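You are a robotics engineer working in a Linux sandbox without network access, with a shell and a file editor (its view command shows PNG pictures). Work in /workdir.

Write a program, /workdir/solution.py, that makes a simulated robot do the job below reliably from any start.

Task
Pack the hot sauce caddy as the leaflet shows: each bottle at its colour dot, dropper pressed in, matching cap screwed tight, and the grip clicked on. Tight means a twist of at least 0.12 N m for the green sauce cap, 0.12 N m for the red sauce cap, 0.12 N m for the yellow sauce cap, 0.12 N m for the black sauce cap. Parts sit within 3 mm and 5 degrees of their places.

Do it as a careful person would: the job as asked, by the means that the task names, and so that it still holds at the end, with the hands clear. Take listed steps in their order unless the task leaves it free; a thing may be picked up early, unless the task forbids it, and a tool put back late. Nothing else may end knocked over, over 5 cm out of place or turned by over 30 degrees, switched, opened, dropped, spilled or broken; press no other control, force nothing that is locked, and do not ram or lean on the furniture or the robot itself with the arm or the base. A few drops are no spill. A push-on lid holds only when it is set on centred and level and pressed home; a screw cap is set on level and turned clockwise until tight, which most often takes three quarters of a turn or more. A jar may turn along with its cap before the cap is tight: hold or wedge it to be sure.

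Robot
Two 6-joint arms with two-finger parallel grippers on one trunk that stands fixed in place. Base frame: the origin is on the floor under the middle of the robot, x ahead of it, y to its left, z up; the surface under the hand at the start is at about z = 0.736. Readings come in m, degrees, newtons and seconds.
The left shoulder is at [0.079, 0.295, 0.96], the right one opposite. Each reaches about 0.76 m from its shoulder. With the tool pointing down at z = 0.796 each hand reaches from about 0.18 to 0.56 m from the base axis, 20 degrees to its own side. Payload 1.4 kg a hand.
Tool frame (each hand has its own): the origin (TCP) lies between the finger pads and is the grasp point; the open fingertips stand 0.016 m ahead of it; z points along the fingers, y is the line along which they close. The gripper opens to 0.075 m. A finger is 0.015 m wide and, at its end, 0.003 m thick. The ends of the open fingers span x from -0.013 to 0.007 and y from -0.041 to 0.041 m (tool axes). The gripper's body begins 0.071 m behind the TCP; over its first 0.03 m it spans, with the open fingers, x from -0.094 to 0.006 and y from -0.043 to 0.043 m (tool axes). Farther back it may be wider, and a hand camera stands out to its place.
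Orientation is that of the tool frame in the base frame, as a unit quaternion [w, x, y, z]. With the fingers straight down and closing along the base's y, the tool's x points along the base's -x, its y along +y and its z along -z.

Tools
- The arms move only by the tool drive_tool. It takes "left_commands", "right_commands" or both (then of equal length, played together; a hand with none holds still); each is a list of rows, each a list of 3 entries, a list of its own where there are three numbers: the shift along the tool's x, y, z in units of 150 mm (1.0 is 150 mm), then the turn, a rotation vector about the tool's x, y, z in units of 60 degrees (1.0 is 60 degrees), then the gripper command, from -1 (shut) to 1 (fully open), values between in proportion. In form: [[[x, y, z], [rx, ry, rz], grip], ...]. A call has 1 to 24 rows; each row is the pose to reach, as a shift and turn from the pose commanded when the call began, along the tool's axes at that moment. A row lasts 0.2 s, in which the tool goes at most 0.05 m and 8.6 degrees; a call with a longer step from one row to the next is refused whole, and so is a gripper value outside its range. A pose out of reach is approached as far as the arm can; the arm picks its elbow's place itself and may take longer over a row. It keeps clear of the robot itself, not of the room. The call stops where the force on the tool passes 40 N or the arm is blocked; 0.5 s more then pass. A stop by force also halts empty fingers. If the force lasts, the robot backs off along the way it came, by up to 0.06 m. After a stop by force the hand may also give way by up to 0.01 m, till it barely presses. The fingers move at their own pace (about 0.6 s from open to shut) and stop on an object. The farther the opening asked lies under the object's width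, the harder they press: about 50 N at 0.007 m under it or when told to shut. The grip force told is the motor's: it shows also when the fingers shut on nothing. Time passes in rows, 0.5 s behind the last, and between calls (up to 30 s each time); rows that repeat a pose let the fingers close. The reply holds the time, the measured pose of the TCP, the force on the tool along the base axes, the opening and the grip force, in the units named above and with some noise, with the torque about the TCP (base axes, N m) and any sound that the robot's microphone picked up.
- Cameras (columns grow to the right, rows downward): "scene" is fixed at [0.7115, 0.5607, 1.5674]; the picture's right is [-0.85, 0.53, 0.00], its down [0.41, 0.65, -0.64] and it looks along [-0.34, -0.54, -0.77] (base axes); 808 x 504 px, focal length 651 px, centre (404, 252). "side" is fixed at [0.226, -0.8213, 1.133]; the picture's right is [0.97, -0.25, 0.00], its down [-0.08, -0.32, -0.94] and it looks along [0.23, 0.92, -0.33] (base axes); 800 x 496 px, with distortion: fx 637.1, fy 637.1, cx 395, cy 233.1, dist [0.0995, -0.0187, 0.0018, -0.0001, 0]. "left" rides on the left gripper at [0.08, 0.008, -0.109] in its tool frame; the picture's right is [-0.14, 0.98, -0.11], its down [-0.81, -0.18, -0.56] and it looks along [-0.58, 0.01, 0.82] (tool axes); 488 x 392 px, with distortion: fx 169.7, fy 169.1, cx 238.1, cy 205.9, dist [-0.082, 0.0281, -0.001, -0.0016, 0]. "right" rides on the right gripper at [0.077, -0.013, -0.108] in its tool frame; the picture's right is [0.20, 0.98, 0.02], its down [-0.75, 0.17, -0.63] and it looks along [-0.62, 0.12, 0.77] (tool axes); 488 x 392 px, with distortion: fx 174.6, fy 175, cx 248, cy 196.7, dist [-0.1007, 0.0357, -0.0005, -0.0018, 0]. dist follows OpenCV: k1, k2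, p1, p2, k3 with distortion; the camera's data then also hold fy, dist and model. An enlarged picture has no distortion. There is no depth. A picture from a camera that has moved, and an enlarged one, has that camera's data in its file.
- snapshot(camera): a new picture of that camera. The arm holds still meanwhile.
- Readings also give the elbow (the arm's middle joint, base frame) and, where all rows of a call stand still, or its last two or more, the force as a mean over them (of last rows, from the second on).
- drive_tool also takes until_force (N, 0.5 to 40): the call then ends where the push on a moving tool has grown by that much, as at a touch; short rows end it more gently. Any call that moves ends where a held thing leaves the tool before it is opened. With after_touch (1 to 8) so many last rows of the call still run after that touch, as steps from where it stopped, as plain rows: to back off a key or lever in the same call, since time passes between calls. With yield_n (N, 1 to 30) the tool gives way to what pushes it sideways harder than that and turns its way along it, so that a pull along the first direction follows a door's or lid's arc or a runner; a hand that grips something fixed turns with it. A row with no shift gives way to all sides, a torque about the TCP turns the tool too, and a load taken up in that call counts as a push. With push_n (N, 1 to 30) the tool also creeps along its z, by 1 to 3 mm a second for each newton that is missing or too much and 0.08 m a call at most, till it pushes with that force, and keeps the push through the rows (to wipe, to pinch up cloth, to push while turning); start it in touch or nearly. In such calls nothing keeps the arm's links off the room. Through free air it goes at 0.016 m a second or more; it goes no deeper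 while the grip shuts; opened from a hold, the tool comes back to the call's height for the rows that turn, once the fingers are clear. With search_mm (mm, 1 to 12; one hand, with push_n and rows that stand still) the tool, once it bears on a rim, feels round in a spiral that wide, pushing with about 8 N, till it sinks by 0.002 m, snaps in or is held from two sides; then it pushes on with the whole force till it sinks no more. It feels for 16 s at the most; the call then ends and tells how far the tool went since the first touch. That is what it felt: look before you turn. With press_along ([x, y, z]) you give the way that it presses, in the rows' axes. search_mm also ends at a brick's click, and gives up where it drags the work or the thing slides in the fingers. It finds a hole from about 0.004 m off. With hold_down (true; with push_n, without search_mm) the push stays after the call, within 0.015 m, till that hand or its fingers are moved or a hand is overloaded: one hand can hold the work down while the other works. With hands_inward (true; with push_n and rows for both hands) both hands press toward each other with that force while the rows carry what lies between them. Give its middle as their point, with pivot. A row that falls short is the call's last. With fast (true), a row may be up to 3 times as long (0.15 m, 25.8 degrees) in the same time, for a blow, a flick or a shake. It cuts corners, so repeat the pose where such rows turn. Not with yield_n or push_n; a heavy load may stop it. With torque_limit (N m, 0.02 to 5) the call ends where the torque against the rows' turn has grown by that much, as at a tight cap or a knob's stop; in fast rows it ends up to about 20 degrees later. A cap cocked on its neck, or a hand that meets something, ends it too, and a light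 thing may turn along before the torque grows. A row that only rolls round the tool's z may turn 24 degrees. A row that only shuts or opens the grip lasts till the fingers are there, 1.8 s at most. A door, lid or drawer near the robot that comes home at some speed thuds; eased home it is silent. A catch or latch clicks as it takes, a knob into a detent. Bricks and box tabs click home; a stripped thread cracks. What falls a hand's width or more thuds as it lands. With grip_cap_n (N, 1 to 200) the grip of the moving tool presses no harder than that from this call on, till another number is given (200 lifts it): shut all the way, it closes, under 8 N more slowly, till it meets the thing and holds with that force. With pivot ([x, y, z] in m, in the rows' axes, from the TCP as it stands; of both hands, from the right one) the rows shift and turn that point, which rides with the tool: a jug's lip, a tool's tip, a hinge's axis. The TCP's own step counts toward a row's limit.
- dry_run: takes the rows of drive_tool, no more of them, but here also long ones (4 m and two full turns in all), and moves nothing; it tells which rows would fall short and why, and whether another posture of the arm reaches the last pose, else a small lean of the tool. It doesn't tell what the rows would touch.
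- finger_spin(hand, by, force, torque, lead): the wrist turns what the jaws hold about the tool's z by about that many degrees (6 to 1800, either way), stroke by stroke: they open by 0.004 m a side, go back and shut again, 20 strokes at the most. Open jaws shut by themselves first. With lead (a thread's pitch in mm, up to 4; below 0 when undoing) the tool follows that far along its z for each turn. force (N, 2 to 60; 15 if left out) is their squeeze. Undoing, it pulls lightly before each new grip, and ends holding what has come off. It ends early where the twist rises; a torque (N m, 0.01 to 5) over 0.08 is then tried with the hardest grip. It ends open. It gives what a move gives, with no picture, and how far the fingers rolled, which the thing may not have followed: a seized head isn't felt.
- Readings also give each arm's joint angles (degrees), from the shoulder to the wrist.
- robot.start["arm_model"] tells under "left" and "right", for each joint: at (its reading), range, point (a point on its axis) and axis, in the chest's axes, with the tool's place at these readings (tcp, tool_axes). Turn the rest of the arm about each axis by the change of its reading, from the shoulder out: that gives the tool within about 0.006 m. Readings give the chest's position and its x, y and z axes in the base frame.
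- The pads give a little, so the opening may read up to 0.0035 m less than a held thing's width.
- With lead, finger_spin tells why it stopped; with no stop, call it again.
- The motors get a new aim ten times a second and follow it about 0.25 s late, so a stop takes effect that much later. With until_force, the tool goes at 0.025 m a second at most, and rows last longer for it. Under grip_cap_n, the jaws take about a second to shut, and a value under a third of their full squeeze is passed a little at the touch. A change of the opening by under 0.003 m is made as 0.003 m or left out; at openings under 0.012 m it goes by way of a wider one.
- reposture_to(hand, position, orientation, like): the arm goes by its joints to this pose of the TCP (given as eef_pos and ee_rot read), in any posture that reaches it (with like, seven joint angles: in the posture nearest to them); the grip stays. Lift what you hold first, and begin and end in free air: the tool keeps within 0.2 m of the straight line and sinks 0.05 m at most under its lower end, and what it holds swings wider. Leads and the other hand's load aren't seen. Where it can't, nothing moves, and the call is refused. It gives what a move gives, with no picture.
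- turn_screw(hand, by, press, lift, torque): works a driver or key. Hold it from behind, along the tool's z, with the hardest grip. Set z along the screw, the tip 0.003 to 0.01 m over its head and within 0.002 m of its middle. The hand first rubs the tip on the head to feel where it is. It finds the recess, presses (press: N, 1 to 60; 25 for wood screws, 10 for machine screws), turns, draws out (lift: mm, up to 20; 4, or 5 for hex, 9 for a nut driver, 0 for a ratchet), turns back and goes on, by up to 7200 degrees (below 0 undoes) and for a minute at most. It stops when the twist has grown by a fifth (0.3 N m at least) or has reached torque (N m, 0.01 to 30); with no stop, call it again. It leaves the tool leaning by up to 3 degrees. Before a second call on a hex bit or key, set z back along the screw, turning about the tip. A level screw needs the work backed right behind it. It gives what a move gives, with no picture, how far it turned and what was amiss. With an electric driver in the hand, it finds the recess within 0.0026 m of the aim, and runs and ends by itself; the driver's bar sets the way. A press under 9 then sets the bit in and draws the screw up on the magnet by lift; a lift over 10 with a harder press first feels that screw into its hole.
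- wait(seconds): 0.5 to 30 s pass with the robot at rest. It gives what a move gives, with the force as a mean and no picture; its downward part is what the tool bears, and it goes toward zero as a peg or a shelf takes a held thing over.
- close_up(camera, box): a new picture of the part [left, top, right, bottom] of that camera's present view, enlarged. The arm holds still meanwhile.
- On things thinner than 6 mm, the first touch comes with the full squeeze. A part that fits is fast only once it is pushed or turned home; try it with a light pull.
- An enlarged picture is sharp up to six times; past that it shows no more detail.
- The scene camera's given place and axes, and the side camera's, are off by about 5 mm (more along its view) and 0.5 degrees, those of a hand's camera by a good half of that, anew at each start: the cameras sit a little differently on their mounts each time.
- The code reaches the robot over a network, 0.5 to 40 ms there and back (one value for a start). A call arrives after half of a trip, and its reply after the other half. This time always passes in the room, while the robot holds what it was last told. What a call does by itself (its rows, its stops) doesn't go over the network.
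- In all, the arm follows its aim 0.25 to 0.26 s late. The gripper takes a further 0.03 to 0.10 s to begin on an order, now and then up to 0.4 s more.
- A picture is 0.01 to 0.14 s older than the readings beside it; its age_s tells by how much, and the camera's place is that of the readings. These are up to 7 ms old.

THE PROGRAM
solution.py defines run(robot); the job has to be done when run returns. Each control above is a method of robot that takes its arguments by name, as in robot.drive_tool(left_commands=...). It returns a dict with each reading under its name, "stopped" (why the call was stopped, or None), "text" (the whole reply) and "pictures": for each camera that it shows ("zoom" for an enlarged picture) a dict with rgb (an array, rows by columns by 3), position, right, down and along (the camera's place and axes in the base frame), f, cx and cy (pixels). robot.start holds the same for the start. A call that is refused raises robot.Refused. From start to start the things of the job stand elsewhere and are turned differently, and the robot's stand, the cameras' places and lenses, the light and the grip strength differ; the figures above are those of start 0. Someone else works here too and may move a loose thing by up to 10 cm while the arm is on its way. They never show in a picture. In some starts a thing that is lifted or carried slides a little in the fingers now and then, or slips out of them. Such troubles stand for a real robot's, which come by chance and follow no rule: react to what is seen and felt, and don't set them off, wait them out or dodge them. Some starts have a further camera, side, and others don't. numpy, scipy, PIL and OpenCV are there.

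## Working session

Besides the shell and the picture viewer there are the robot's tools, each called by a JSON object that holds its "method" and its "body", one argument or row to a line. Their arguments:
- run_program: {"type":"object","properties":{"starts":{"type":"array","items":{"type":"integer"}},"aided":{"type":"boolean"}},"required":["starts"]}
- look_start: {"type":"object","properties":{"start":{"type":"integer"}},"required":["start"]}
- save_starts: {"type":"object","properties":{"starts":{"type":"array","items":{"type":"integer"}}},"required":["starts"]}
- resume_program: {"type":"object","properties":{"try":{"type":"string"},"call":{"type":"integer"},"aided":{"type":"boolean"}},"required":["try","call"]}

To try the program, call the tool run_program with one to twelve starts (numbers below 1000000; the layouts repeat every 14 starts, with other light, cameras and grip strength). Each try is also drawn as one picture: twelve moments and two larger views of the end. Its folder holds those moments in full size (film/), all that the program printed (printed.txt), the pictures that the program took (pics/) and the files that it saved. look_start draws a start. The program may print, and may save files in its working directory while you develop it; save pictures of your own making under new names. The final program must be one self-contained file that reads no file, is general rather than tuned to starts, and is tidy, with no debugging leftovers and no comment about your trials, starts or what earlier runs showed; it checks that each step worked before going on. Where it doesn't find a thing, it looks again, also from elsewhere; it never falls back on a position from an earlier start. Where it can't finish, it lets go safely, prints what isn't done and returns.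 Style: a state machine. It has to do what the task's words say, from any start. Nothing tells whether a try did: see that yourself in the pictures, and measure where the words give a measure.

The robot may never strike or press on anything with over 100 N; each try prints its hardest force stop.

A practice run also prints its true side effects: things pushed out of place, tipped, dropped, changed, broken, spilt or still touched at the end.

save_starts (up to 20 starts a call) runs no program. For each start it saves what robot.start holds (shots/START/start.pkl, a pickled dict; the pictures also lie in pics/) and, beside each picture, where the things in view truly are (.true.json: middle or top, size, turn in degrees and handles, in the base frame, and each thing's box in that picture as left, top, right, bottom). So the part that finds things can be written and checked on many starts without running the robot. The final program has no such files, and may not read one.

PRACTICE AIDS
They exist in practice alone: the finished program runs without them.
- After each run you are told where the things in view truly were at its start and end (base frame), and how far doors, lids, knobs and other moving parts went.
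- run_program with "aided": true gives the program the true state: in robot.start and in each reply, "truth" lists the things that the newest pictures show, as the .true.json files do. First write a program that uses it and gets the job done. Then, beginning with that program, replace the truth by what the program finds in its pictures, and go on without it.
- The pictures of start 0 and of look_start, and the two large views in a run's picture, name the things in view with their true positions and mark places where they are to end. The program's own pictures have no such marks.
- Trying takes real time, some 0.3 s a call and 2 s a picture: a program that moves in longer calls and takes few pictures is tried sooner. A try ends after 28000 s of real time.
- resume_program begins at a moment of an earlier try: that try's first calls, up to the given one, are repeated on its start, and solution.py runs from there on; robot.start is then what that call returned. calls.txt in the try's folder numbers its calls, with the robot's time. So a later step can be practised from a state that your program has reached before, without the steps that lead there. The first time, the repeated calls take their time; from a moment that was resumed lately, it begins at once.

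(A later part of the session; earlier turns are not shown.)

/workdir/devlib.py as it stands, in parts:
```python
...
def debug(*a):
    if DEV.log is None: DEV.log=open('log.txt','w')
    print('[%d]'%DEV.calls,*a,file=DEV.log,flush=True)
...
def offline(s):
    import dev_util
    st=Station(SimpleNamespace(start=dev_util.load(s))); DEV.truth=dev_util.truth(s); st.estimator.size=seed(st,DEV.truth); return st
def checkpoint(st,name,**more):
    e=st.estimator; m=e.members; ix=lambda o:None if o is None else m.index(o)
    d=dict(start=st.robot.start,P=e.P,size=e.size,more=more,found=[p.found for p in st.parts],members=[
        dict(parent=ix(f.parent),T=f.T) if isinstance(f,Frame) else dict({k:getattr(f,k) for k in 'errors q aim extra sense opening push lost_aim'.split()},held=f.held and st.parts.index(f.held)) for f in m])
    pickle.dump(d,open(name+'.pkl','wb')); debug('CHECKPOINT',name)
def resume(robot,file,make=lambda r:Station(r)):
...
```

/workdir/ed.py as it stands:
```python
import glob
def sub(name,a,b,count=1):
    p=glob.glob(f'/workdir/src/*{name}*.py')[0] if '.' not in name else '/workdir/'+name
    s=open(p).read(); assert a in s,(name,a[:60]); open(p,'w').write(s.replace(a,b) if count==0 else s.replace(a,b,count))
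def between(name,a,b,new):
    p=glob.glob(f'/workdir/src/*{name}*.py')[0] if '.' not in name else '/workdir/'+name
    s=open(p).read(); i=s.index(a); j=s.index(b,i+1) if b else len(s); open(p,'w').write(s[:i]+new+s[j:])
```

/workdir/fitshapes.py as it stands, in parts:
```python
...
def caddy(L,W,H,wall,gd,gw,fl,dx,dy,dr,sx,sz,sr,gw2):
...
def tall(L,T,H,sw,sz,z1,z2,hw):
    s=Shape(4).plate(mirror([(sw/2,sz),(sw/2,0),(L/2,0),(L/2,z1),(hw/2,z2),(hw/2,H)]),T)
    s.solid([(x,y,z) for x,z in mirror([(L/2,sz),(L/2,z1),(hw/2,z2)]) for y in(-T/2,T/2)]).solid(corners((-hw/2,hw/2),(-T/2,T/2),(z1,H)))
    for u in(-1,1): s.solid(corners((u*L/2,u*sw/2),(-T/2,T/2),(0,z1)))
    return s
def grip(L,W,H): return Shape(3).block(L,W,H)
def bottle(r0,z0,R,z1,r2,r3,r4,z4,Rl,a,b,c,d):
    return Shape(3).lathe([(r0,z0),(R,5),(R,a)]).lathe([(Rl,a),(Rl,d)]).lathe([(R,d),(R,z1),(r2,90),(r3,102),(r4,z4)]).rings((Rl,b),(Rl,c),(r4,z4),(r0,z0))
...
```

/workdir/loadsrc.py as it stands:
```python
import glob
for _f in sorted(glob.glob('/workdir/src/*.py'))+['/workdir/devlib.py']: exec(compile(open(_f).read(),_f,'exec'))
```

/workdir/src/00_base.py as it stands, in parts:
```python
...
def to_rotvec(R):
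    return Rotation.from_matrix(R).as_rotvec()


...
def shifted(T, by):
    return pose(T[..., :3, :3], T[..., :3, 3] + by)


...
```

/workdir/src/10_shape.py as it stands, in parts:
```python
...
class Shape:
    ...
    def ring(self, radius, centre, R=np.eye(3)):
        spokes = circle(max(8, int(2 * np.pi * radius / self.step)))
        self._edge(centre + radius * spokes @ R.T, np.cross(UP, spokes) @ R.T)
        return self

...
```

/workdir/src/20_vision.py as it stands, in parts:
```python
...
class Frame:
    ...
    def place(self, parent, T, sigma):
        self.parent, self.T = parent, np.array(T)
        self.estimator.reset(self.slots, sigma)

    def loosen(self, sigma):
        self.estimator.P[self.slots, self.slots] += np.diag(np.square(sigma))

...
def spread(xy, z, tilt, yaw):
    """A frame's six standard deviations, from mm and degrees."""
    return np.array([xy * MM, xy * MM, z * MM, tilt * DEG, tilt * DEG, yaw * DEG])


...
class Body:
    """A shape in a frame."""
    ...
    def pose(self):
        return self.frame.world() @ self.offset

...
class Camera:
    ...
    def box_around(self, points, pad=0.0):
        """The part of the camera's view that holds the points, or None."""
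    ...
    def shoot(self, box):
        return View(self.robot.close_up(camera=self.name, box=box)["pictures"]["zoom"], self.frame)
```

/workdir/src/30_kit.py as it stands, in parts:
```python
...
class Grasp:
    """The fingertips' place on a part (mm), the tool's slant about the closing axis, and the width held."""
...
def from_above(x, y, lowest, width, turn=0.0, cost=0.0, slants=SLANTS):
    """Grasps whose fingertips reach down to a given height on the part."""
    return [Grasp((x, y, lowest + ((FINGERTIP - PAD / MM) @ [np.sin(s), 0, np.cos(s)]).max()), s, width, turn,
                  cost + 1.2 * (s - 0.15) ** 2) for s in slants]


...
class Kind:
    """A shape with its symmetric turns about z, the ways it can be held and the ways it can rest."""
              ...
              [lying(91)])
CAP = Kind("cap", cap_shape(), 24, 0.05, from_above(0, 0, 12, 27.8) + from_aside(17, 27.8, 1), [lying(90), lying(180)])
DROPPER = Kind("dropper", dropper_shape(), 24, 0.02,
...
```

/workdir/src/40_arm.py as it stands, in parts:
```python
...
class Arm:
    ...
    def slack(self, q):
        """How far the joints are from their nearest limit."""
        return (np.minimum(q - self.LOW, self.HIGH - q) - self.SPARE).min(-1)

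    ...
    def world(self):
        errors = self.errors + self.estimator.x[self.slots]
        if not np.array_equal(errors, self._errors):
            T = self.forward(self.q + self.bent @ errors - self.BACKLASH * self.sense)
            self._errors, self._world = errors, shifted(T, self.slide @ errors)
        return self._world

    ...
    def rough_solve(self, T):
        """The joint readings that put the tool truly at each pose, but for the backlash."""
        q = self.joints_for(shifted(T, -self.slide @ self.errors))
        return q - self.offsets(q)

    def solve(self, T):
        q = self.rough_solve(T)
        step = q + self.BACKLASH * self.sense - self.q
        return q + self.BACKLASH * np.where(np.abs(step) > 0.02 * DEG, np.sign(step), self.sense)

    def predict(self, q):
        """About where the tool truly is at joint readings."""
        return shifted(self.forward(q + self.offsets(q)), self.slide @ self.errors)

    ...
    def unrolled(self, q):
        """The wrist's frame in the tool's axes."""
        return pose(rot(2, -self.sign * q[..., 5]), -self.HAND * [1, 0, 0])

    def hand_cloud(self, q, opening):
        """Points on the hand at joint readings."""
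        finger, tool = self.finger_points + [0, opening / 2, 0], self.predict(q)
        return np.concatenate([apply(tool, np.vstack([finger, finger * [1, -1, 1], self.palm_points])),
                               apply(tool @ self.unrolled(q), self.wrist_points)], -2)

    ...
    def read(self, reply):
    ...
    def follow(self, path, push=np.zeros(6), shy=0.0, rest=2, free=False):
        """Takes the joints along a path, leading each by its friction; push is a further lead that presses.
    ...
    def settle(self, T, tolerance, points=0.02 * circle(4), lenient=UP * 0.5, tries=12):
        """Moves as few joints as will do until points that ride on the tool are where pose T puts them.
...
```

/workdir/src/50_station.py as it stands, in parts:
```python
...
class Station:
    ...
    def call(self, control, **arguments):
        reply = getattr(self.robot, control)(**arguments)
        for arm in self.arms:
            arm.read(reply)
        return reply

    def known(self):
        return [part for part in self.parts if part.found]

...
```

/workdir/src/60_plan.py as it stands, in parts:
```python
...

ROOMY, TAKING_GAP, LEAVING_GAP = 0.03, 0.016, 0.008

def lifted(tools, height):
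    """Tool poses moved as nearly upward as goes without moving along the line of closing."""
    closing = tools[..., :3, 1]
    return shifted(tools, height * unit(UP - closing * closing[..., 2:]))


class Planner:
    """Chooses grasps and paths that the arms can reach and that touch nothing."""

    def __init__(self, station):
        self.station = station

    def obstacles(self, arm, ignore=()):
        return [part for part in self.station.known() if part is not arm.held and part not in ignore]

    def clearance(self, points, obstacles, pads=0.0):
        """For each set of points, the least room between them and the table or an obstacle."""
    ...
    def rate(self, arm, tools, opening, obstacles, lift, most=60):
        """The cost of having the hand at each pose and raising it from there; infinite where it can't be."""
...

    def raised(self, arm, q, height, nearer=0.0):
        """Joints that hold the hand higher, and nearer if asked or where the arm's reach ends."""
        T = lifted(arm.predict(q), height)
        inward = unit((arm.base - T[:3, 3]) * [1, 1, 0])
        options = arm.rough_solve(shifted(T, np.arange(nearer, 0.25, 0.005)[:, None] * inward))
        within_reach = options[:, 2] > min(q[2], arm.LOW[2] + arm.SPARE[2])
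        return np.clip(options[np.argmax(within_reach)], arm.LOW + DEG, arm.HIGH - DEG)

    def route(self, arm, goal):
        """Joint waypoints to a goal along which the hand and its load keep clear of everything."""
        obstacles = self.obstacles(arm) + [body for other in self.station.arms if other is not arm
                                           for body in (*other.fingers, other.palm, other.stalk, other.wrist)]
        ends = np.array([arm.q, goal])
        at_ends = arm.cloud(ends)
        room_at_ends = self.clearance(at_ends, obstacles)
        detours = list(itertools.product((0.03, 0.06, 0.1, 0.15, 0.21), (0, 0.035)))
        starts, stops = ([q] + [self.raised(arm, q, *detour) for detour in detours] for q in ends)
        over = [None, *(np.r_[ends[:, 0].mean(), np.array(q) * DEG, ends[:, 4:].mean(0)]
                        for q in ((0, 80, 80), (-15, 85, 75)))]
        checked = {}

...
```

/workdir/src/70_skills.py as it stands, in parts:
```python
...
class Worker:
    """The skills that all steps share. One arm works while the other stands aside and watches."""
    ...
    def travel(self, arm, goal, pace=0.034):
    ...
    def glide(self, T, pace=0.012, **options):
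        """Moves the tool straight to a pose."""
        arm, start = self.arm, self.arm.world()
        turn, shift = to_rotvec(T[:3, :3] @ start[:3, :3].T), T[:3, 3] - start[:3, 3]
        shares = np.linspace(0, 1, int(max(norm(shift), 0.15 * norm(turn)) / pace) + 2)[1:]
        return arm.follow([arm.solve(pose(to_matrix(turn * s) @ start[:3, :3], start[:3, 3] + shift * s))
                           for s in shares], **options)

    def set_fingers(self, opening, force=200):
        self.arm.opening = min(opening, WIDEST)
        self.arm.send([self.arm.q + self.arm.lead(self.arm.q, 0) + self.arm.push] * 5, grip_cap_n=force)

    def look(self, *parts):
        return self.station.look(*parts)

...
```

```bash
cd /workdir && cp solution.py tmp/sol_screw.py
python3 - <<'E'
from ed import *
sub('kit','CAP = Kind(','WAIST_GRASPS = [Grasp((0, 0, 64), s * DEG, 43.6) for s in (45, 53, 61, 68)]\nCAP_GRASPS = from_above(0, 0, 15, 27.8, slants=np.array([0, 7, 14, 21, 28, 36, 44]) * DEG)\nCAP = Kind(')
sub('arm','''    def hand_cloud(self''','''    def hand_at(self, q, opening):
        """The bodies of the hand as they would stand at joint readings."""
        table = self.station.table
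        tool = inv(table.world()) @ self.predict(q)
        offsets = [pose(p=(0, -opening / 2, 0)), pose(p=(0, opening / 2, 0)), np.eye(4), np.eye(4), self.unrolled(q)]
        return [Body(body.shape, table, tool @ offset)
                for body, offset in zip([*self.fingers, self.palm, self.stalk, self.wrist], offsets)]

    def hand_cloud(self''')
between('plan','        obstacles = self.obstacles(arm) + [body','        ends = np.array','''        other = self.station.partner(arm)
        obstacles = self.obstacles(arm) + other.hand_at(other.q, other.gap)
''')
sub('station','    def known(self):','''    def partner(self, arm):
        return self.arms[arm is self.arms[0]]

    def known(self):''')
sub('plan','ROOMY, TAKING_GAP, LEAVING_GAP = 0.03, 0.016, 0.008','ROOMY, TAKING_GAP, LEAVING_GAP, RETURN_GAP = 0.03, 0.016, 0.008, 0.006\nSTROKE_STEP = 5 * DEG')
sub('plan','    def raised(self','''    def strokes(self, arm, cap, ignore):
        """For each grasp on a cap: tool poses clockwise round it, the hand's points there, and which are free."""
        turns = pose(rot(2, np.arange(0, -2 * np.pi, -STROKE_STEP)), cap.pose[:3, 3])
        for grasp in CAP_GRASPS:
            tools = turns @ grasp.tool(cap.scale)
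            q = arm.rough_solve(tools)
            points, free = arm.hand_cloud(q, grasp.width * cap.scale + RETURN_GAP), arm.slack(q) > 0
            free[free] = self.clearance(points[free], self.obstacles(arm, ignore)) > MM
            yield grasp, tools, points, free

    def screwing(self, bottle, cap, dropper):
        """How one hand holds a bottle and the other turns its cap, or None."""
        best = None
        for turner, holder in itertools.permutations(self.station.arms):
            holds = np.concatenate([shifted(BOTTLE.turns, bottle.pose[:3, 3]) @ grasp.tool(bottle.scale)
                                    for grasp in WAIST_GRASPS])
            opening = WAIST_GRASPS[0].width * bottle.scale + LEAVING_GAP
            costs = self.rate(holder, holds, opening, self.obstacles(holder, [bottle]), 0.04)
            strokes = list(self.strokes(turner, cap, [cap, dropper])) if np.isfinite(costs).any() else ()
            for k in np.argsort(costs)[:min(np.isfinite(costs).sum(), 10)]:
                hand = holder.hand_at(holder.rough_solve(holds[k]), opening)
                for grasp, tools, points, free in strokes:
                    free = free.copy()
                    free[free] = self.clearance(points[free], hand) > 6 * MM
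                    run = longest_run(free)[:19]
                    cost = costs[k] + 40 / max(len(run) - 1, 1) + 14 * (grasp.slant - 0.24) ** 2
                    if len(run) > 4 and (not best or cost < best.cost):
                        best = SimpleNamespace(cost=cost, turner=turner, holder=holder, grasp=grasp,
                                               hold=shifted(holds[k], -bottle.pose[:3, 3]),
                                               stroke=shifted(tools[run], -cap.pose[:3, 3]))
        return best

    def raised(self''')
sub('plan','class Planner:','''def longest_run(flags):
    """The indices of the longest unbroken run of true flags in a ring."""
    breaks = np.flatnonzero(~np.r_[False, flags, flags, False])
    k = np.diff(breaks).argmax()
    return np.arange(breaks[k], breaks[k + 1] - 1) % len(flags)


class Planner:''')
E
cat >> devlib.py <<'E'
def assembled(st,x,y,yaw,capz=124):
    s=st.scale*MM; c=st.caddy.frame; z=np.zeros(6); c.place(st.table,pose(rot(2,yaw*DEG),(x,y,0)),z)
    st.low.frame.place(c,pose(rot(2,np.pi/2),(0,0,FLOOR*s)),z); st.tall.frame.place(c,pose(p=(0,0,FLOOR*s)),z)
    for col,cell,d in zip(COLOURS,CELLS,st.droppers):
        b=st.bottles[col].frame; b.place(c,pose(p=np.array([*cell,1])*(DOT_X,DOT_Y,FLOOR)*s),z); d.frame.place(b,pose(p=132.5*s*UP),z); st.caps[col].frame.place(b,pose(p=capz*s*UP),z)
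E
cat > tmp/twohand.py <<'E'
exec(open('/workdir/loadsrc.py').read())
st=offline(int(sys.argv[1])); P=Planner(st); st.grip.found=False
for yaw in map(int,sys.argv[2:]):
 for x in(.35,.39,.44):
  for y in(0,.05,.11):
    assembled(st,x,y,yaw); out=[]; t=time.time()
    for c,d in zip(COLOURS,st.droppers):
        p=P.screwing(st.bottles[c],st.caps[c],d); out.append('%s%2d/%2d c%4.1f'%(p.turner.side[0],p.grasp.slant/DEG+.5,len(p.stroke)*5-5,p.cost) if p else '     -      ')
    print(yaw,x,y,' | '.join(out),'%.0fs'%(time.time()-t),flush=True)
E
(python3 tmp/twohand.py 0 0 45 > tmp/o1 &  python3 tmp/twohand.py 0 90 135 > tmp/o2; wait); cat tmp/o1 tmp/o2
```

```text
0 0.35 0      -       |      -       |      -       |      -       2s
0 0.35 0.05      -       |      -       |      -       |      -       2s
0 0.35 0.11      -       |      -       |      -       |      -       2s
0 0.39 0      -       |      -       |      -       |      -       2s
0 0.39 0.05      -       |      -       |      -       |      -       2s
0 0.39 0.11      -       |      -       |      -       |      -       2s
0 0.44 0      -       |      -       |      -       |      -       2s
0 0.44 0.05      -       |      -       |      -       |      -       2s
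0 0.44 0.11      -       |      -       |      -       |      -       1s
45 0.35 0      -       |      -       |      -       |      -       2s
45 0.35 0.05      -       |      -       |      -       |      -       2s
45 0.35 0.11      -       |      -       |      -       |      -       2s
45 0.39 0      -       |      -       |      -       |      -       2s
45 0.39 0.05      -       |      -       |      -       |      -       2s
45 0.39 0.11      -       |      -       |      -       |      -       2s
45 0.44 0      -       |      -       |      -       |      -       2s
45 0.44 0.05      -       |      -       |      -       |      -       2s
45 0.44 0.11      -       |      -       |      -       |      -       1s
90 0.35 0      -       |      -       |      -       |      -       2s
90 0.35 0.05      -       |      -       |      -       |      -       2s
90 0.35 0.11      -       |      -       |      -       |      -       2s
90 0.39 0      -       |      -       |      -       |      -       2s
90 0.39 0.05      -       |      -       |      -       |      -       2s
90 0.39 0.11      -       |      -       |      -       |      -       2s
90 0.44 0      -       |      -       |      -       |      -       2s
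90 0.44 0.05      -       |      -       |      -       |      -       2s
90 0.44 0.11      -       |      -       |      -       |      -       2s
135 0.35 0      -       |      -       |      -       |      -       2s
135 0.35 0.05      -       |      -       |      -       |      -       2s
135 0.35 0.11      -       |      -       |      -       |      -       2s
135 0.39 0      -       |      -       |      -       |      -       2s
135 0.39 0.05      -       |      -       |      -       |      -       2s
135 0.39 0.11      -       |      -       |      -       |      -       2s
135 0.44 0      -       |      -       |      -       |      -       2s
135 0.44 0.05      -       |      -       |      -       |      -       2s
135 0.44 0.11      -       |      -       |      -       |      -       2s
```

```bash
cd /workdir && python3 - <<'E'
from ed import *
sub('kit','WAIST_GRASPS = [Grasp((0, 0, 64), s * DEG, 43.6) for s in (45, 53, 61, 68)]','NECK_GRASPS = [Grasp((2 * np.sign(s), 0, 109), s * DEG, 23.2) for s in (-84, -76, -68, -60, -52, 76, 84)]')
sub('plan','WAIST_GRASPS','NECK_GRASPS',0)
sub('plan','opening = NECK_GRASPS[0].width * bottle.scale + LEAVING_GAP','opening = NECK_GRASPS[0].width * bottle.scale + TAKING_GAP')
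sub('plan','hand = holder.hand_at(holder.rough_solve(holds[k]), opening)','hand = holder.hand_at(holder.rough_solve(holds[k]), opening - TAKING_GAP)')
sub('tmp/twohand.py',"'%s%2d/%2d c%4.1f'%(p.turner.side[0],p.grasp.slant/DEG+.5,len(p.stroke)*5-5,p.cost) if p else '     -      '","'%s%2d/%2d h%3d c%4.1f'%(p.turner.side[0],p.grasp.slant/DEG+.5,len(p.stroke)*5-5,np.arcsin(-p.hold[2,0])/DEG,p.cost) if p else '        -        '")
E
(python3 tmp/twohand.py 0 0 45 > tmp/o1 &  python3 tmp/twohand.py 0 90 135 > tmp/o2; wait); cat tmp/o1 tmp/o2
```

```text
0 0.35 0 l14/40 h-76 c 6.9 | l28/30 h-68 c 9.1 | r21/75 h-76 c 4.8 | r28/45 h-68 c 6.9 2s
0 0.35 0.05 l14/40 h-68 c 7.8 | l28/30 h-68 c 9.1 | r21/75 h-76 c 4.6 | r28/35 h-68 c 8.1 2s
0 0.35 0.11 l14/35 h-68 c 8.6 | l28/30 h-68 c 9.2 | r21/65 h-76 c 4.8 | r21/60 h-76 c 5.1 2s
0 0.39 0 l14/40 h-76 c 6.8 | l21/40 h-76 c 7.0 | r21/75 h-76 c 4.7 | r21/75 h-76 c 4.7 2s
0 0.39 0.05 l36/35 h-68 c 9.8 | l28/30 h-68 c 9.2 | r21/75 h-76 c 4.6 | r21/75 h-76 c 4.5 2s
0 0.39 0.11 r36/55 h-68 c 8.7 | l28/30 h-68 c 9.2 | r21/35 h-76 c 7.4 | r28/45 h-76 c 7.1 1s
0 0.44 0 l14/35 h-76 c 7.5 | l21/40 h-76 c 7.0 | r21/65 h-76 c 5.1 | r21/70 h-76 c 4.8 1s
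0 0.44 0.05 l36/35 h-68 c 9.6 | l21/40 h-76 c 7.1 | r21/45 h-76 c 6.3 | r28/45 h-76 c 7.0 1s
0 0.44 0.11 r36/65 h-76 c 7.8 | l 7/20 h-68 c12.8 | r44/25 h-68 c13.3 | r36/20 h-76 c13.9 1s
45 0.35 0 l21/40 h-76 c 6.8 | l 7/50 h-68 c 5.7 | l36/40 h-76 c 8.9 | l28/40 h-68 c 7.4 2s
45 0.35 0.05 l21/40 h-76 c 6.9 | l 7/55 h-76 c 5.5 | l36/45 h-83 c 8.8 | r21/70 h-76 c 6.4 2s
45 0.35 0.11 l21/40 h-76 c 7.0 | l14/90 h-83 c 4.8 | l36/40 h-76 c 8.8 | l28/55 h-68 c 7.4 2s
45 0.39 0 l21/40 h-76 c 7.0 | l 7/65 h-68 c 6.2 | l36/40 h-76 c 8.7 | l28/40 h-68 c 7.4 2s
45 0.39 0.05 l21/40 h-76 c 6.9 | l 7/50 h-68 c 5.9 | l36/40 h-76 c 9.0 | r21/50 h-76 c 7.3 2s
45 0.39 0.11 l21/40 h-76 c 7.0 | l 7/50 h-68 c 6.1 | l36/40 h-76 c 8.9 | l28/55 h-68 c 7.4 2s
45 0.44 0 l14/90 h-83 c 4.5 | l14/40 h-68 c 7.9 | l36/40 h-76 c 8.8 | l28/40 h-68 c 7.5 2s
45 0.44 0.05 l21/40 h-76 c 7.1 | l 7/65 h-68 c 6.3 | l36/40 h-76 c 8.9 | r44/30 h-76 c13.5 2s
45 0.44 0.11 l28/35 h-68 c 8.8 |         -         | l36/40 h-76 c 9.1 | l28/55 h-68 c 7.7 2s
90 0.35 0         -         |         -         | l 7/55 h-76 c 5.7 | r 7/50 h-76 c 6.0 2s
90 0.35 0.05         -         |         -         | l 7/55 h-76 c 5.6 | r 7/50 h-76 c 6.1 2s
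90 0.35 0.11         -         |         -         | l 7/50 h-68 c 5.8 | l36/40 h-76 c 8.9 2s
90 0.39 0         -         |         -         | l 7/50 h-68 c 6.0 | r 7/45 h-68 c 6.5 2s
90 0.39 0.05         -         |         -         | l 7/55 h-76 c 5.7 | r 7/60 h-68 c 6.4 2s
90 0.39 0.11         -         |         -         | l 7/45 h-68 c 6.3 | l36/40 h-76 c 8.9 2s
90 0.44 0         -         |         -         | l 7/55 h-68 c 6.7 | r 7/55 h-68 c 6.7 2s
90 0.44 0.05         -         |         -         | l21/35 h-59 c 7.8 | r28/35 h-68 c 9.5 2s
90 0.44 0.11         -         |         -         | l21/35 h-59 c 7.6 | l36/35 h-68 c 9.5 2s
135 0.35 0 r21/75 h-76 c 4.8 | r21/75 h-76 c 4.5 | r21/40 h-68 c 6.7 | r36/50 h-76 c 7.9 3s
135 0.35 0.05 r 7/45 h-68 c 6.2 | r21/75 h-76 c 4.5 | r21/45 h-76 c 6.3 | r 0/30 h-59 c 8.8 3s
135 0.35 0.11 r21/40 h-68 c 7.9 | r21/75 h-76 c 4.4 | r21/45 h-76 c 6.3 | r36/45 h-68 c 7.9 2s
135 0.39 0 r 7/60 h-68 c 6.4 | r21/75 h-76 c 4.7 | r21/45 h-76 c 6.4 | r36/50 h-76 c 8.0 3s
135 0.39 0.05 r14/45 h-68 c 7.3 | r21/75 h-76 c 4.5 | r21/45 h-76 c 6.4 | r36/45 h-68 c 8.3 2s
135 0.39 0.11 r28/30 h-68 c10.3 | r28/45 h-68 c 6.8 | r21/45 h-76 c 6.5 | r36/45 h-68 c 7.9 2s
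135 0.44 0 r21/45 h-68 c 7.6 | r14/90 h-83 c 4.5 | r21/45 h-76 c 6.4 | r36/35 h-76 c 9.6 2s
135 0.44 0.05 r28/30 h-68 c10.4 | r21/50 h-76 c 5.9 | r21/45 h-76 c 6.5 | r36/45 h-68 c 8.0 2s
135 0.44 0.11 r36/20 h-68 c15.0 | r36/20 h-68 c13.8 | r21/45 h-76 c 6.7 | r36/45 h-68 c 8.0 2s
```

```bash
cd /workdir && python3 - <<'E'
from ed import *
between('solution.py',"def strokes(w",None,'''def run(robot):
  try:
    robot=Spy(robot); st=resume(robot,'025_start11/screw'); w=Worker(st); s=st.scale*MM
    cap,b=st.caps['black'],st.bottles['black']; w.arm=st.arms[0]; w.glide(lifted(w.arm.world(),.04))
    b.frame.loosen(spread(2,0,0,0)); w.look(cap,b)
    p=w.planner.screwing(b,cap,st.droppers[3]); debug(p.turner.side,p.grasp.slant/DEG,len(p.stroke)*5)
    def yaws():
        c=st.cameras['side']; c.shoot(c.box_around([b.centre,cap.centre],.1))
        return [(np.array(t['centre'])/MM,t['yaw'],t['tilt']) for t in DEV.truth if t['name'].startswith('black')]
    h=w.arm=p.holder; h.opening=.039; T=shifted(p.hold,b.pose[:3,3])
    w.travel(h,w.planner.raised(h,h.solve(T),.05)); b.frame.loosen(spread(1,0,0,0)); w.look(cap,b); T=shifted(p.hold,b.pose[:3,3]); w.glide(T,.006,free=True); w.look(cap,b); h.settle(shifted(p.hold,b.pose[:3,3]),.7*MM); w.set_fingers(0); debug('gap',h.gap/MM,yaws())
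    a=w.arm=p.turner; a.opening=.036; tools=shifted(p.stroke,cap.pose[:3,3])
    w.travel(a,w.planner.raised(a,a.solve(tools[0]),.04)); b.frame.loosen(spread(1,0,.3,0)); w.look(cap); tools=shifted(p.stroke,cap.pose[:3,3]); w.glide(tools[0],.006,free=True)
    checkpoint(st,'held')
    for n in range(3):
        a.settle(tools[0],.6*MM,tries=4); w.set_fingers(0,200)
        for i in range(1,len(tools),1):
            a.follow([a.solve(T) for T in tools[i:i+1]]); t=[a.torque[2]]
            E=a.world()@inv(tools[i]); 
            for k in range(2): st.call('wait',seconds=1); t.append(a.torque[2])
            debug(i,'lag %.1f'%(to_rotvec(E[:3,:3])[2]/DEG),'read',np.array(t)*100,'holder %.2f'%h.torque[2],a.force,*sum(yaws(),()))
        a.follow([a.q]*2,rest=0); w.set_fingers(.034)
        a.follow([a.solve(T) for T in tools[::-1]],free=True)
    debug(st.call('wait',seconds=1)['text'])
  except Exception: debug(traceback.format_exc()); print(traceback.format_exc()[-100:])
''')
E
```

```text
(no output)
```

{"method": "resume_program", "body": {
  "try": "025_start11",
  "call": 1045,
  "aided": true
}}

```text
start 11: the program ran to its end; ended at 1040 s after 126 calls; force stops 0; side effects: sauce black is still touched; sauce cap black is still touched; picture: runs/026_start11/film.png
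truly, at the start (base frame, m): sauce caddy middle [0.452, 0.043, 0.771], turned -5.0 degrees; low divider middle [0.486, -0.156, 0.776], turned 101.0 degrees; tall divider middle [0.534, -0.161, 0.841], turned 109.0 degrees; green sauce bottle middle [0.497, 0.26, 0.822], turned -138.0 degrees; red sauce bottle middle [0.442, 0.228, 0.822], turned 7.0 degrees; yellow sauce bottle middle [0.509, 0.339, 0.822], turned -63.0 degrees; black sauce bottle middle [0.434, 0.295, 0.822], turned -7.0 degrees; caddy grip middle [0.413, -0.134, 0.766], turned -19.0 degrees; dropper insert middle [0.45, -0.249, 0.762], turned 20.0 degrees; green sauce cap middle [0.39, 0.243, 0.769], turned -74.0 degrees; dropper insert middle [0.597, -0.189, 0.762], turned -102.0 degrees; red sauce cap middle [0.391, 0.4, 0.759], turned 129.0 degrees; dropper insert middle [0.32, -0.209, 0.754], turned -29.0 degrees; yellow sauce cap middle [0.312, 0.3, 0.769], turned 114.0 degrees; dropper insert middle [0.513, -0.313, 0.752], turned 151.0 degrees; black sauce cap middle [0.306, 0.201, 0.769], turned -81.0 degrees
truly, at the end (base frame, m): sauce caddy middle [0.39, 0.044, 0.771], turned -1.0 degrees; low divider middle [0.39, 0.044, 0.773], turned 89.0 degrees; tall divider middle [0.389, 0.043, 0.838], turned 179.0 degrees; green sauce bottle middle [0.36, 0.018, 0.819], turned 105.0 degrees; red sauce bottle middle [0.422, 0.014, 0.819], turned -48.0 degrees; yellow sauce bottle middle [0.36, 0.071, 0.819], turned -151.0 degrees; black sauce bottle middle [0.417, 0.068, 0.819], turned 72.0 degrees; caddy grip middle [0.403, -0.137, 0.766], turned -19.0 degrees; green sauce cap middle [0.359, 0.014, 0.898], turned -169.0 degrees; dropper insert middle [0.422, 0.014, 0.89], turned -76.0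 degrees; red sauce cap middle [0.391, 0.4, 0.759], turned 129.0 degrees; dropper insert middle [0.311, -0.211, 0.754], turned -37.0 degrees; yellow sauce cap middle [0.312, 0.3, 0.769], turned 114.0 degrees; black sauce cap middle [0.416, 0.068, 0.888], turned 171.0 degrees; bottle board middle [0.429, 0.269, 0.749], turned -85.0 degrees; divider board middle [0.448, -0.17, 0.757], turned -80.0 degrees
```

```bash
cd /workdir && grep -v "fit \|settle" runs/026_start11/log.txt | cut -c1-170 | sed 's/\.0\b//g'; tail -1 runs/026_start11/calls.txt
```

```text
[6] right 28 35
[6] route left short 0 [19.9  5.6] 32
[27] gap 28.099999999999998 [(array([417,  72, 819]), 125, 1), (array([417,  72, 888]), -136, 1)]
[27] route right short 0 [30 15.3] 22
[33] CHECKPOINT held
[42] 1 lag 3.7 read [71 75 69] holder -0.67 [3.9 2.1 0.9] [416  72 819] 124 1 [415  72 888] -137 1
[46] 2 lag 4.1 read [75 75 77] holder -0.67 [4.2 2.4 1] [416  71 820] 120 2 [414  71 888] -141 2
[50] 3 lag 4.1 read [66 69 64] holder -0.60 [3.9 2.5 1.2] [415  70 820] 115 2 [413  71 888] -146 2
[54] 4 lag 3.6 read [71 71 65] holder -0.65 [4.4 1.8 1.4] [415  69 819] 109 1 [413  70 888] -152 1
[58] 5 lag 4.4 read [85 81 75] holder -0.73 [4.5 1.5 0.9] [414  68 819] 105 1 [413  69 888] -156 1
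[62] 6 lag 4.8 read [85 82 78] holder -0.74 [4.1 1.8 1.2] [414  68 819] 101 1 [413  69 888] -160 1
[74] 1 lag 3.8 read [81 74 73] holder -0.69 [4.3 2 1.4] [415  68 819] 101 1 [414  69 888] -160 1
[78] 2 lag 4.9 read [89 87 86] holder -0.79 [3.4 1.8 1.2] [414  68 819] 97 1 [413  68 888] -164 1
[82] 3 lag 4.2 read [74 72 72] holder -0.69 [4.1 2.5 1.3] [414  68 819] 92 1 [413  68 888] -169 1
[86] 4 lag 5.1 read [97 95 98] holder -0.90 [4.2 2.1 1.1] [414  68 819] 88 1 [412  68 888] -173 1
[90] 5 lag 4.3 read [89 83 79] holder -0.77 [3.9 1.5 1.1] [414  68 819] 88 1 [413  68 888] -173 1
[94] 6 lag 3.8 read [68 69 64] holder -0.60 [3.7 2.2 0.9] [414  68 819] 88 1 [413  68 888] -173 1
[102] 1 lag 3.1 read [61 66 61] holder -0.59 [4.3 2.3 1.4] [415  68 819] 88 1 [414  68 888] -173 1
[106] 2 lag 4.5 read [83 83 82] holder -0.78 [3.7 1.3 1.1] [415  68 819] 88 1 [414  69 888] -173 1
[110] 3 lag 5.5 read [112 106 104] holder -0.96 [4.3 1.5 1.5] [414  68 819] 86 1 [413  68 888] -175 1
[114] 4 lag 2.7 read [50 49 49] holder -0.47 [ 3.3  1.5 -0.1] [415  68 819] 79 1 [414  68 888] 177 1
[118] 5 lag 3.8 read [75 72 64] holder -0.61 [4.3 1.9 1.4] [415  68 819] 75 1 [414  68 888] 174 1
[122] 6 lag 4.7 read [88 90 85] holder -0.80 [4.3 1.8 0.8] [416  68 820] 71 2 [414  68 888] 170 2
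[126] time: 1040.3
left_eef_pos: [0.4203, 0.075, 0.8637]
left_ee_rot: [-0.454, -0.511, 0.655, -0.324]
left_force: [0.3, -0.3, 0.7]
left_mean force: [0.86, -0.18, 0.54]
left_ft_torque: [-0.08, 0.08, 0]
left_finger_gap: 0.024
left_grasp_force: 56.8
left_joint angles: [8.5, 54.9, 0, 86.9, 56.7, 23.6, 72.3]
left_elbow: [0.2927, 0.2653, 1.112]
right_eef_pos: [0.4162, 0.0744, 0.912]
right_ee_rot: [-0.196, 0.693, -0.674, -0.165]
right_force: [-4.5, -3.3, -0.5]
right_mean force: [-4.3, -3.06, -0.87]
right_ft_torque: [0, -0.01, -0.02]
right_finger_gap: 0.0335
right_grasp_force: 0
right_joint angles: [43.5, 42.8, 0, 62.6, 51.7, 70.5, -44.1]
right_elbow: [0.2048, -0.1627, 1.1539]
chest position: [-0.0001, -0.0001, 0.9599]
chest axes: [[1, 0, 0], [0, 1, 0], [0, 0, 1]]
1171 1040.3 s wait
```

```bash
cd /workdir && ls && wc -l src/*.py devlib.py tmp/sol_*.py
```

```text
__pycache__
armerr.py
armerr2.py
dev_util.py
devlib.py
dims.json
ed.py
finger.json
fitfinger.py
fitshapes.py
kin.py
loadsrc.py
m.py
mont.py
ov.py
pics
runs
shots
solution.py
src
start0
tmp
   99 src/00_base.py
  106 src/10_shape.py
  331 src/20_vision.py
  213 src/30_kit.py
  279 src/40_arm.py
  145 src/50_station.py
  158 src/60_plan.py
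  160 src/70_skills.py
   75 devlib.py
   27 tmp/sol_cap.py
   33 tmp/sol_insert.py
   41 tmp/sol_screw.py
 1667 total
```

```bash
cd /workdir && cat src/00_base.py src/10_shape.py
```

```text
"""Packs the hot sauce caddy: dividers, bottles, droppers, caps and the grip."""
import itertools
import os
from types import SimpleNamespace

os.environ.setdefault("OPENBLAS_NUM_THREADS", "1")

import cv2
import numpy as np
from scipy.spatial import ConvexHull
from scipy.spatial.transform import Rotation

cv2.setNumThreads(1)

MM = 1e-3
DEG = np.pi / 180
UP = np.array([0.0, 0.0, 1.0])
inv = np.linalg.inv


# ---------------------------------------------------------------- geometry

def norm(v):
    return np.linalg.norm(v, axis=-1)


def unit(v):
    v = np.asarray(v, float)
    return v / np.maximum(norm(v), 1e-12)[..., None]


def wrap(angle):
    return (angle + np.pi) % (2 * np.pi) - np.pi


def heading(v):
    return np.arctan2(v[..., 1], v[..., 0])


def rot(axis, angle):
    """Rotation matrices about the x (0), y (1) or z (2) axis."""
    angle = np.asarray(angle, float)
    R = np.zeros(angle.shape + (3, 3))
    i, j = (axis + 1) % 3, (axis + 2) % 3
    R[..., axis, axis] = 1
    R[..., i, i] = R[..., j, j] = np.cos(angle)
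    R[..., j, i] = np.sin(angle)
    R[..., i, j] = -np.sin(angle)
    return R


def to_matrix(rotvec):
    return Rotation.from_rotvec(rotvec).as_matrix()


def to_rotvec(R):
    return Rotation.from_matrix(R).as_rotvec()


def swing(a, b):
    """The smallest rotation that takes direction a to direction b."""
    axis = np.cross(a, b)
    angle = np.arctan2(norm(axis), np.dot(a, b))
    if norm(axis) < 1e-9:
        axis = np.cross(a, [0.6, 0.8, 0.0])
    return to_matrix(unit(axis) * angle)


def pose(R=np.eye(3), p=(0, 0, 0)):
    R, p = np.asarray(R, float), np.asarray(p, float)
    T = np.zeros(np.broadcast_shapes(R.shape[:-2], p.shape[:-1]) + (4, 4))
    T[..., :3, :3], T[..., :3, 3], T[..., 3, 3] = R, p, 1
    return T


def shifted(T, by):
    return pose(T[..., :3, :3], T[..., :3, 3] + by)


def apply(T, points):
    """Points (n, 3) moved by one pose or by each of several."""
    return np.asarray(points) @ np.swapaxes(T[..., :3, :3], -1, -2) + T[..., None, :3, 3]


def tilt_of(T):
    return np.arccos(np.clip(T[..., 2, 2], -1, 1))


def cross_matrix(v):
    return np.array([[0, -v[2], v[1]], [v[2], 0, -v[0]], [-v[1], v[0], 0]])


def circle(count):
    a = np.arange(count) * 2 * np.pi / count
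    return np.stack([np.cos(a), np.sin(a), 0 * a], -1)


def corners(x, y, z):
    return np.array(list(itertools.product(x, y, z)), float)


# ---------------------------------------------------------------- shapes

class Shape:
    """The edges and convex solids of one kind of thing. Built in mm, kept in m."""

    def __init__(self, step, scaled=True):
        self.step, self.scaled = step, scaled
        self.points, self.tangents = np.zeros((0, 3)), np.zeros((0, 3))
        self.flanks = np.zeros((0, 3))
        self.vertices, self.planes, self.starts = np.zeros((0, 3)), np.zeros((0, 4)), []
        self.triangles = []

    def _edge(self, points, tangents):
        self.points = np.vstack([self.points, points * MM])
        self.tangents = np.vstack([self.tangents, np.broadcast_to(unit(tangents), points.shape)])

    def _along(self, a, b):
        a, b = np.array(a, float), np.array(b, float)
        count = max(1, int(norm(b - a) / self.step + 0.63))
        return a + (b - a) * (np.arange(count)[:, None] + 0.5) / count

    def line(self, *path):
        for a, b in zip(path, path[1:]):
            self._edge(self._along(a, b), np.subtract(b, a))
        return self

    def ring(self, radius, centre, R=np.eye(3)):
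        spokes = circle(max(8, int(2 * np.pi * radius / self.step)))
        self._edge(centre + radius * spokes @ R.T, np.cross(UP, spokes) @ R.T)
        return self

    def solid(self, vertices):
        hull = ConvexHull(np.array(vertices, float) * MM)
        self.starts.append(len(self.planes))
        self.planes = np.vstack([self.planes, np.unique(hull.equations.round(7), axis=0)])
        self.vertices = np.vstack([self.vertices, hull.points[hull.vertices]])
        self.triangles += list(hull.points[hull.simplices])
        self.centre = (self.vertices.min(0) + self.vertices.max(0)) / 2
        self.radius = norm(self.vertices - self.centre).max()
        return self

    def plate(self, outline, thickness):
        """Edges of an outline in the x-z plane that is extruded along y."""
        for y in (-thickness / 2, thickness / 2):
            self.line(*[(x, y, z) for x, z in outline + outline[:1]])
        for x, z in outline:
            self.line((x, -thickness / 2, z), (x, thickness / 2, z))
        return self

    def block(self, length, width, height):
        x = length / 2
        self.plate([(-x, 0), (x, 0), (x, height), (-x, height)], width)
        return self.solid(corners((-x, x), (-width / 2, width / 2), (0, height)))

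    def lathe(self, profile, outlined=True):
        """A convex body turned about z from (radius, height) pairs."""
        for a, b in zip(profile, profile[1:] if outlined else ()):
            samples = self._along(a, b) * MM
            slope = np.full(len(samples), (b[0] - a[0]) / (b[1] - a[1]))
            self.flanks = np.vstack([self.flanks, np.column_stack([samples, slope])])
        return self.solid(np.vstack([r * circle(16) + z * UP for r, z in profile]))

    def rings(self, *rings):
        for r, z in rings:
            self.ring(r, z * UP)
        return self

    def edges(self, eye):
        """Points and tangents on the creases and on the outline that is seen from eye."""
        if not len(self.flanks):
            return self.points, self.tangents
        r, z, slope = np.tile(self.flanks, (2, 1)).T
        cosine = (r + slope * (eye[2] - z)) / max(np.hypot(eye[0], eye[1]), 1e-6)
        angle = heading(eye) + np.arccos(np.clip(cosine, -1, 1)) * np.repeat([-1, 1], len(self.flanks))
        r = np.where(np.abs(cosine) < 0.97, r, 0)
        spokes = np.stack([np.cos(angle), np.sin(angle), 0 * angle], -1)
        return (np.vstack([self.points, spokes * r[:, None] + z[:, None] * UP]),
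                np.vstack([self.tangents, unit(spokes * slope[:, None] + UP)]))

    def hides(self, points, eye, grow):
        """Whether a solid, grown by a margin, lies between each point and the eye."""
        a = points @ self.planes[:, :3].T + self.planes[:, 3] - grow
        b = self.planes[:, :3] @ eye + self.planes[:, 3] - grow
        fall = a - b
        fall[np.abs(fall) < 1e-12] = 1e-12
        t = a / fall
        enter = np.maximum.reduceat(np.where(fall > 0, t, 0), self.starts, axis=1)
        leave = np.minimum.reduceat(np.where(fall < 0, t, 1), self.starts, axis=1)
        return (np.maximum(enter, 0) < np.minimum(leave, 1)).any(1)

    def distance(self, points):
        """A lower bound of each point's distance from the solids, negative inside."""
        a = points @ self.planes[:, :3].T + self.planes[:, 3]
        return np.maximum.reduceat(a, self.starts, axis=1).min(1)

    def cloud(self, spacing):
        """Points spread over the surface."""
        points = [self.vertices]
        for triangle in self.triangles:
            n = int(norm(triangle - np.roll(triangle, 1, 0)).max() / spacing * 1.5) + 1
            shares = [(i, j, n - i - j) for i in range(n + 1) for j in range(n + 1 - i)]
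            points.append(np.array(shares) / n @ triangle)
        points = np.vstack(points)
        return points[np.unique(np.round(points / spacing), axis=0, return_index=True)[1]]
```

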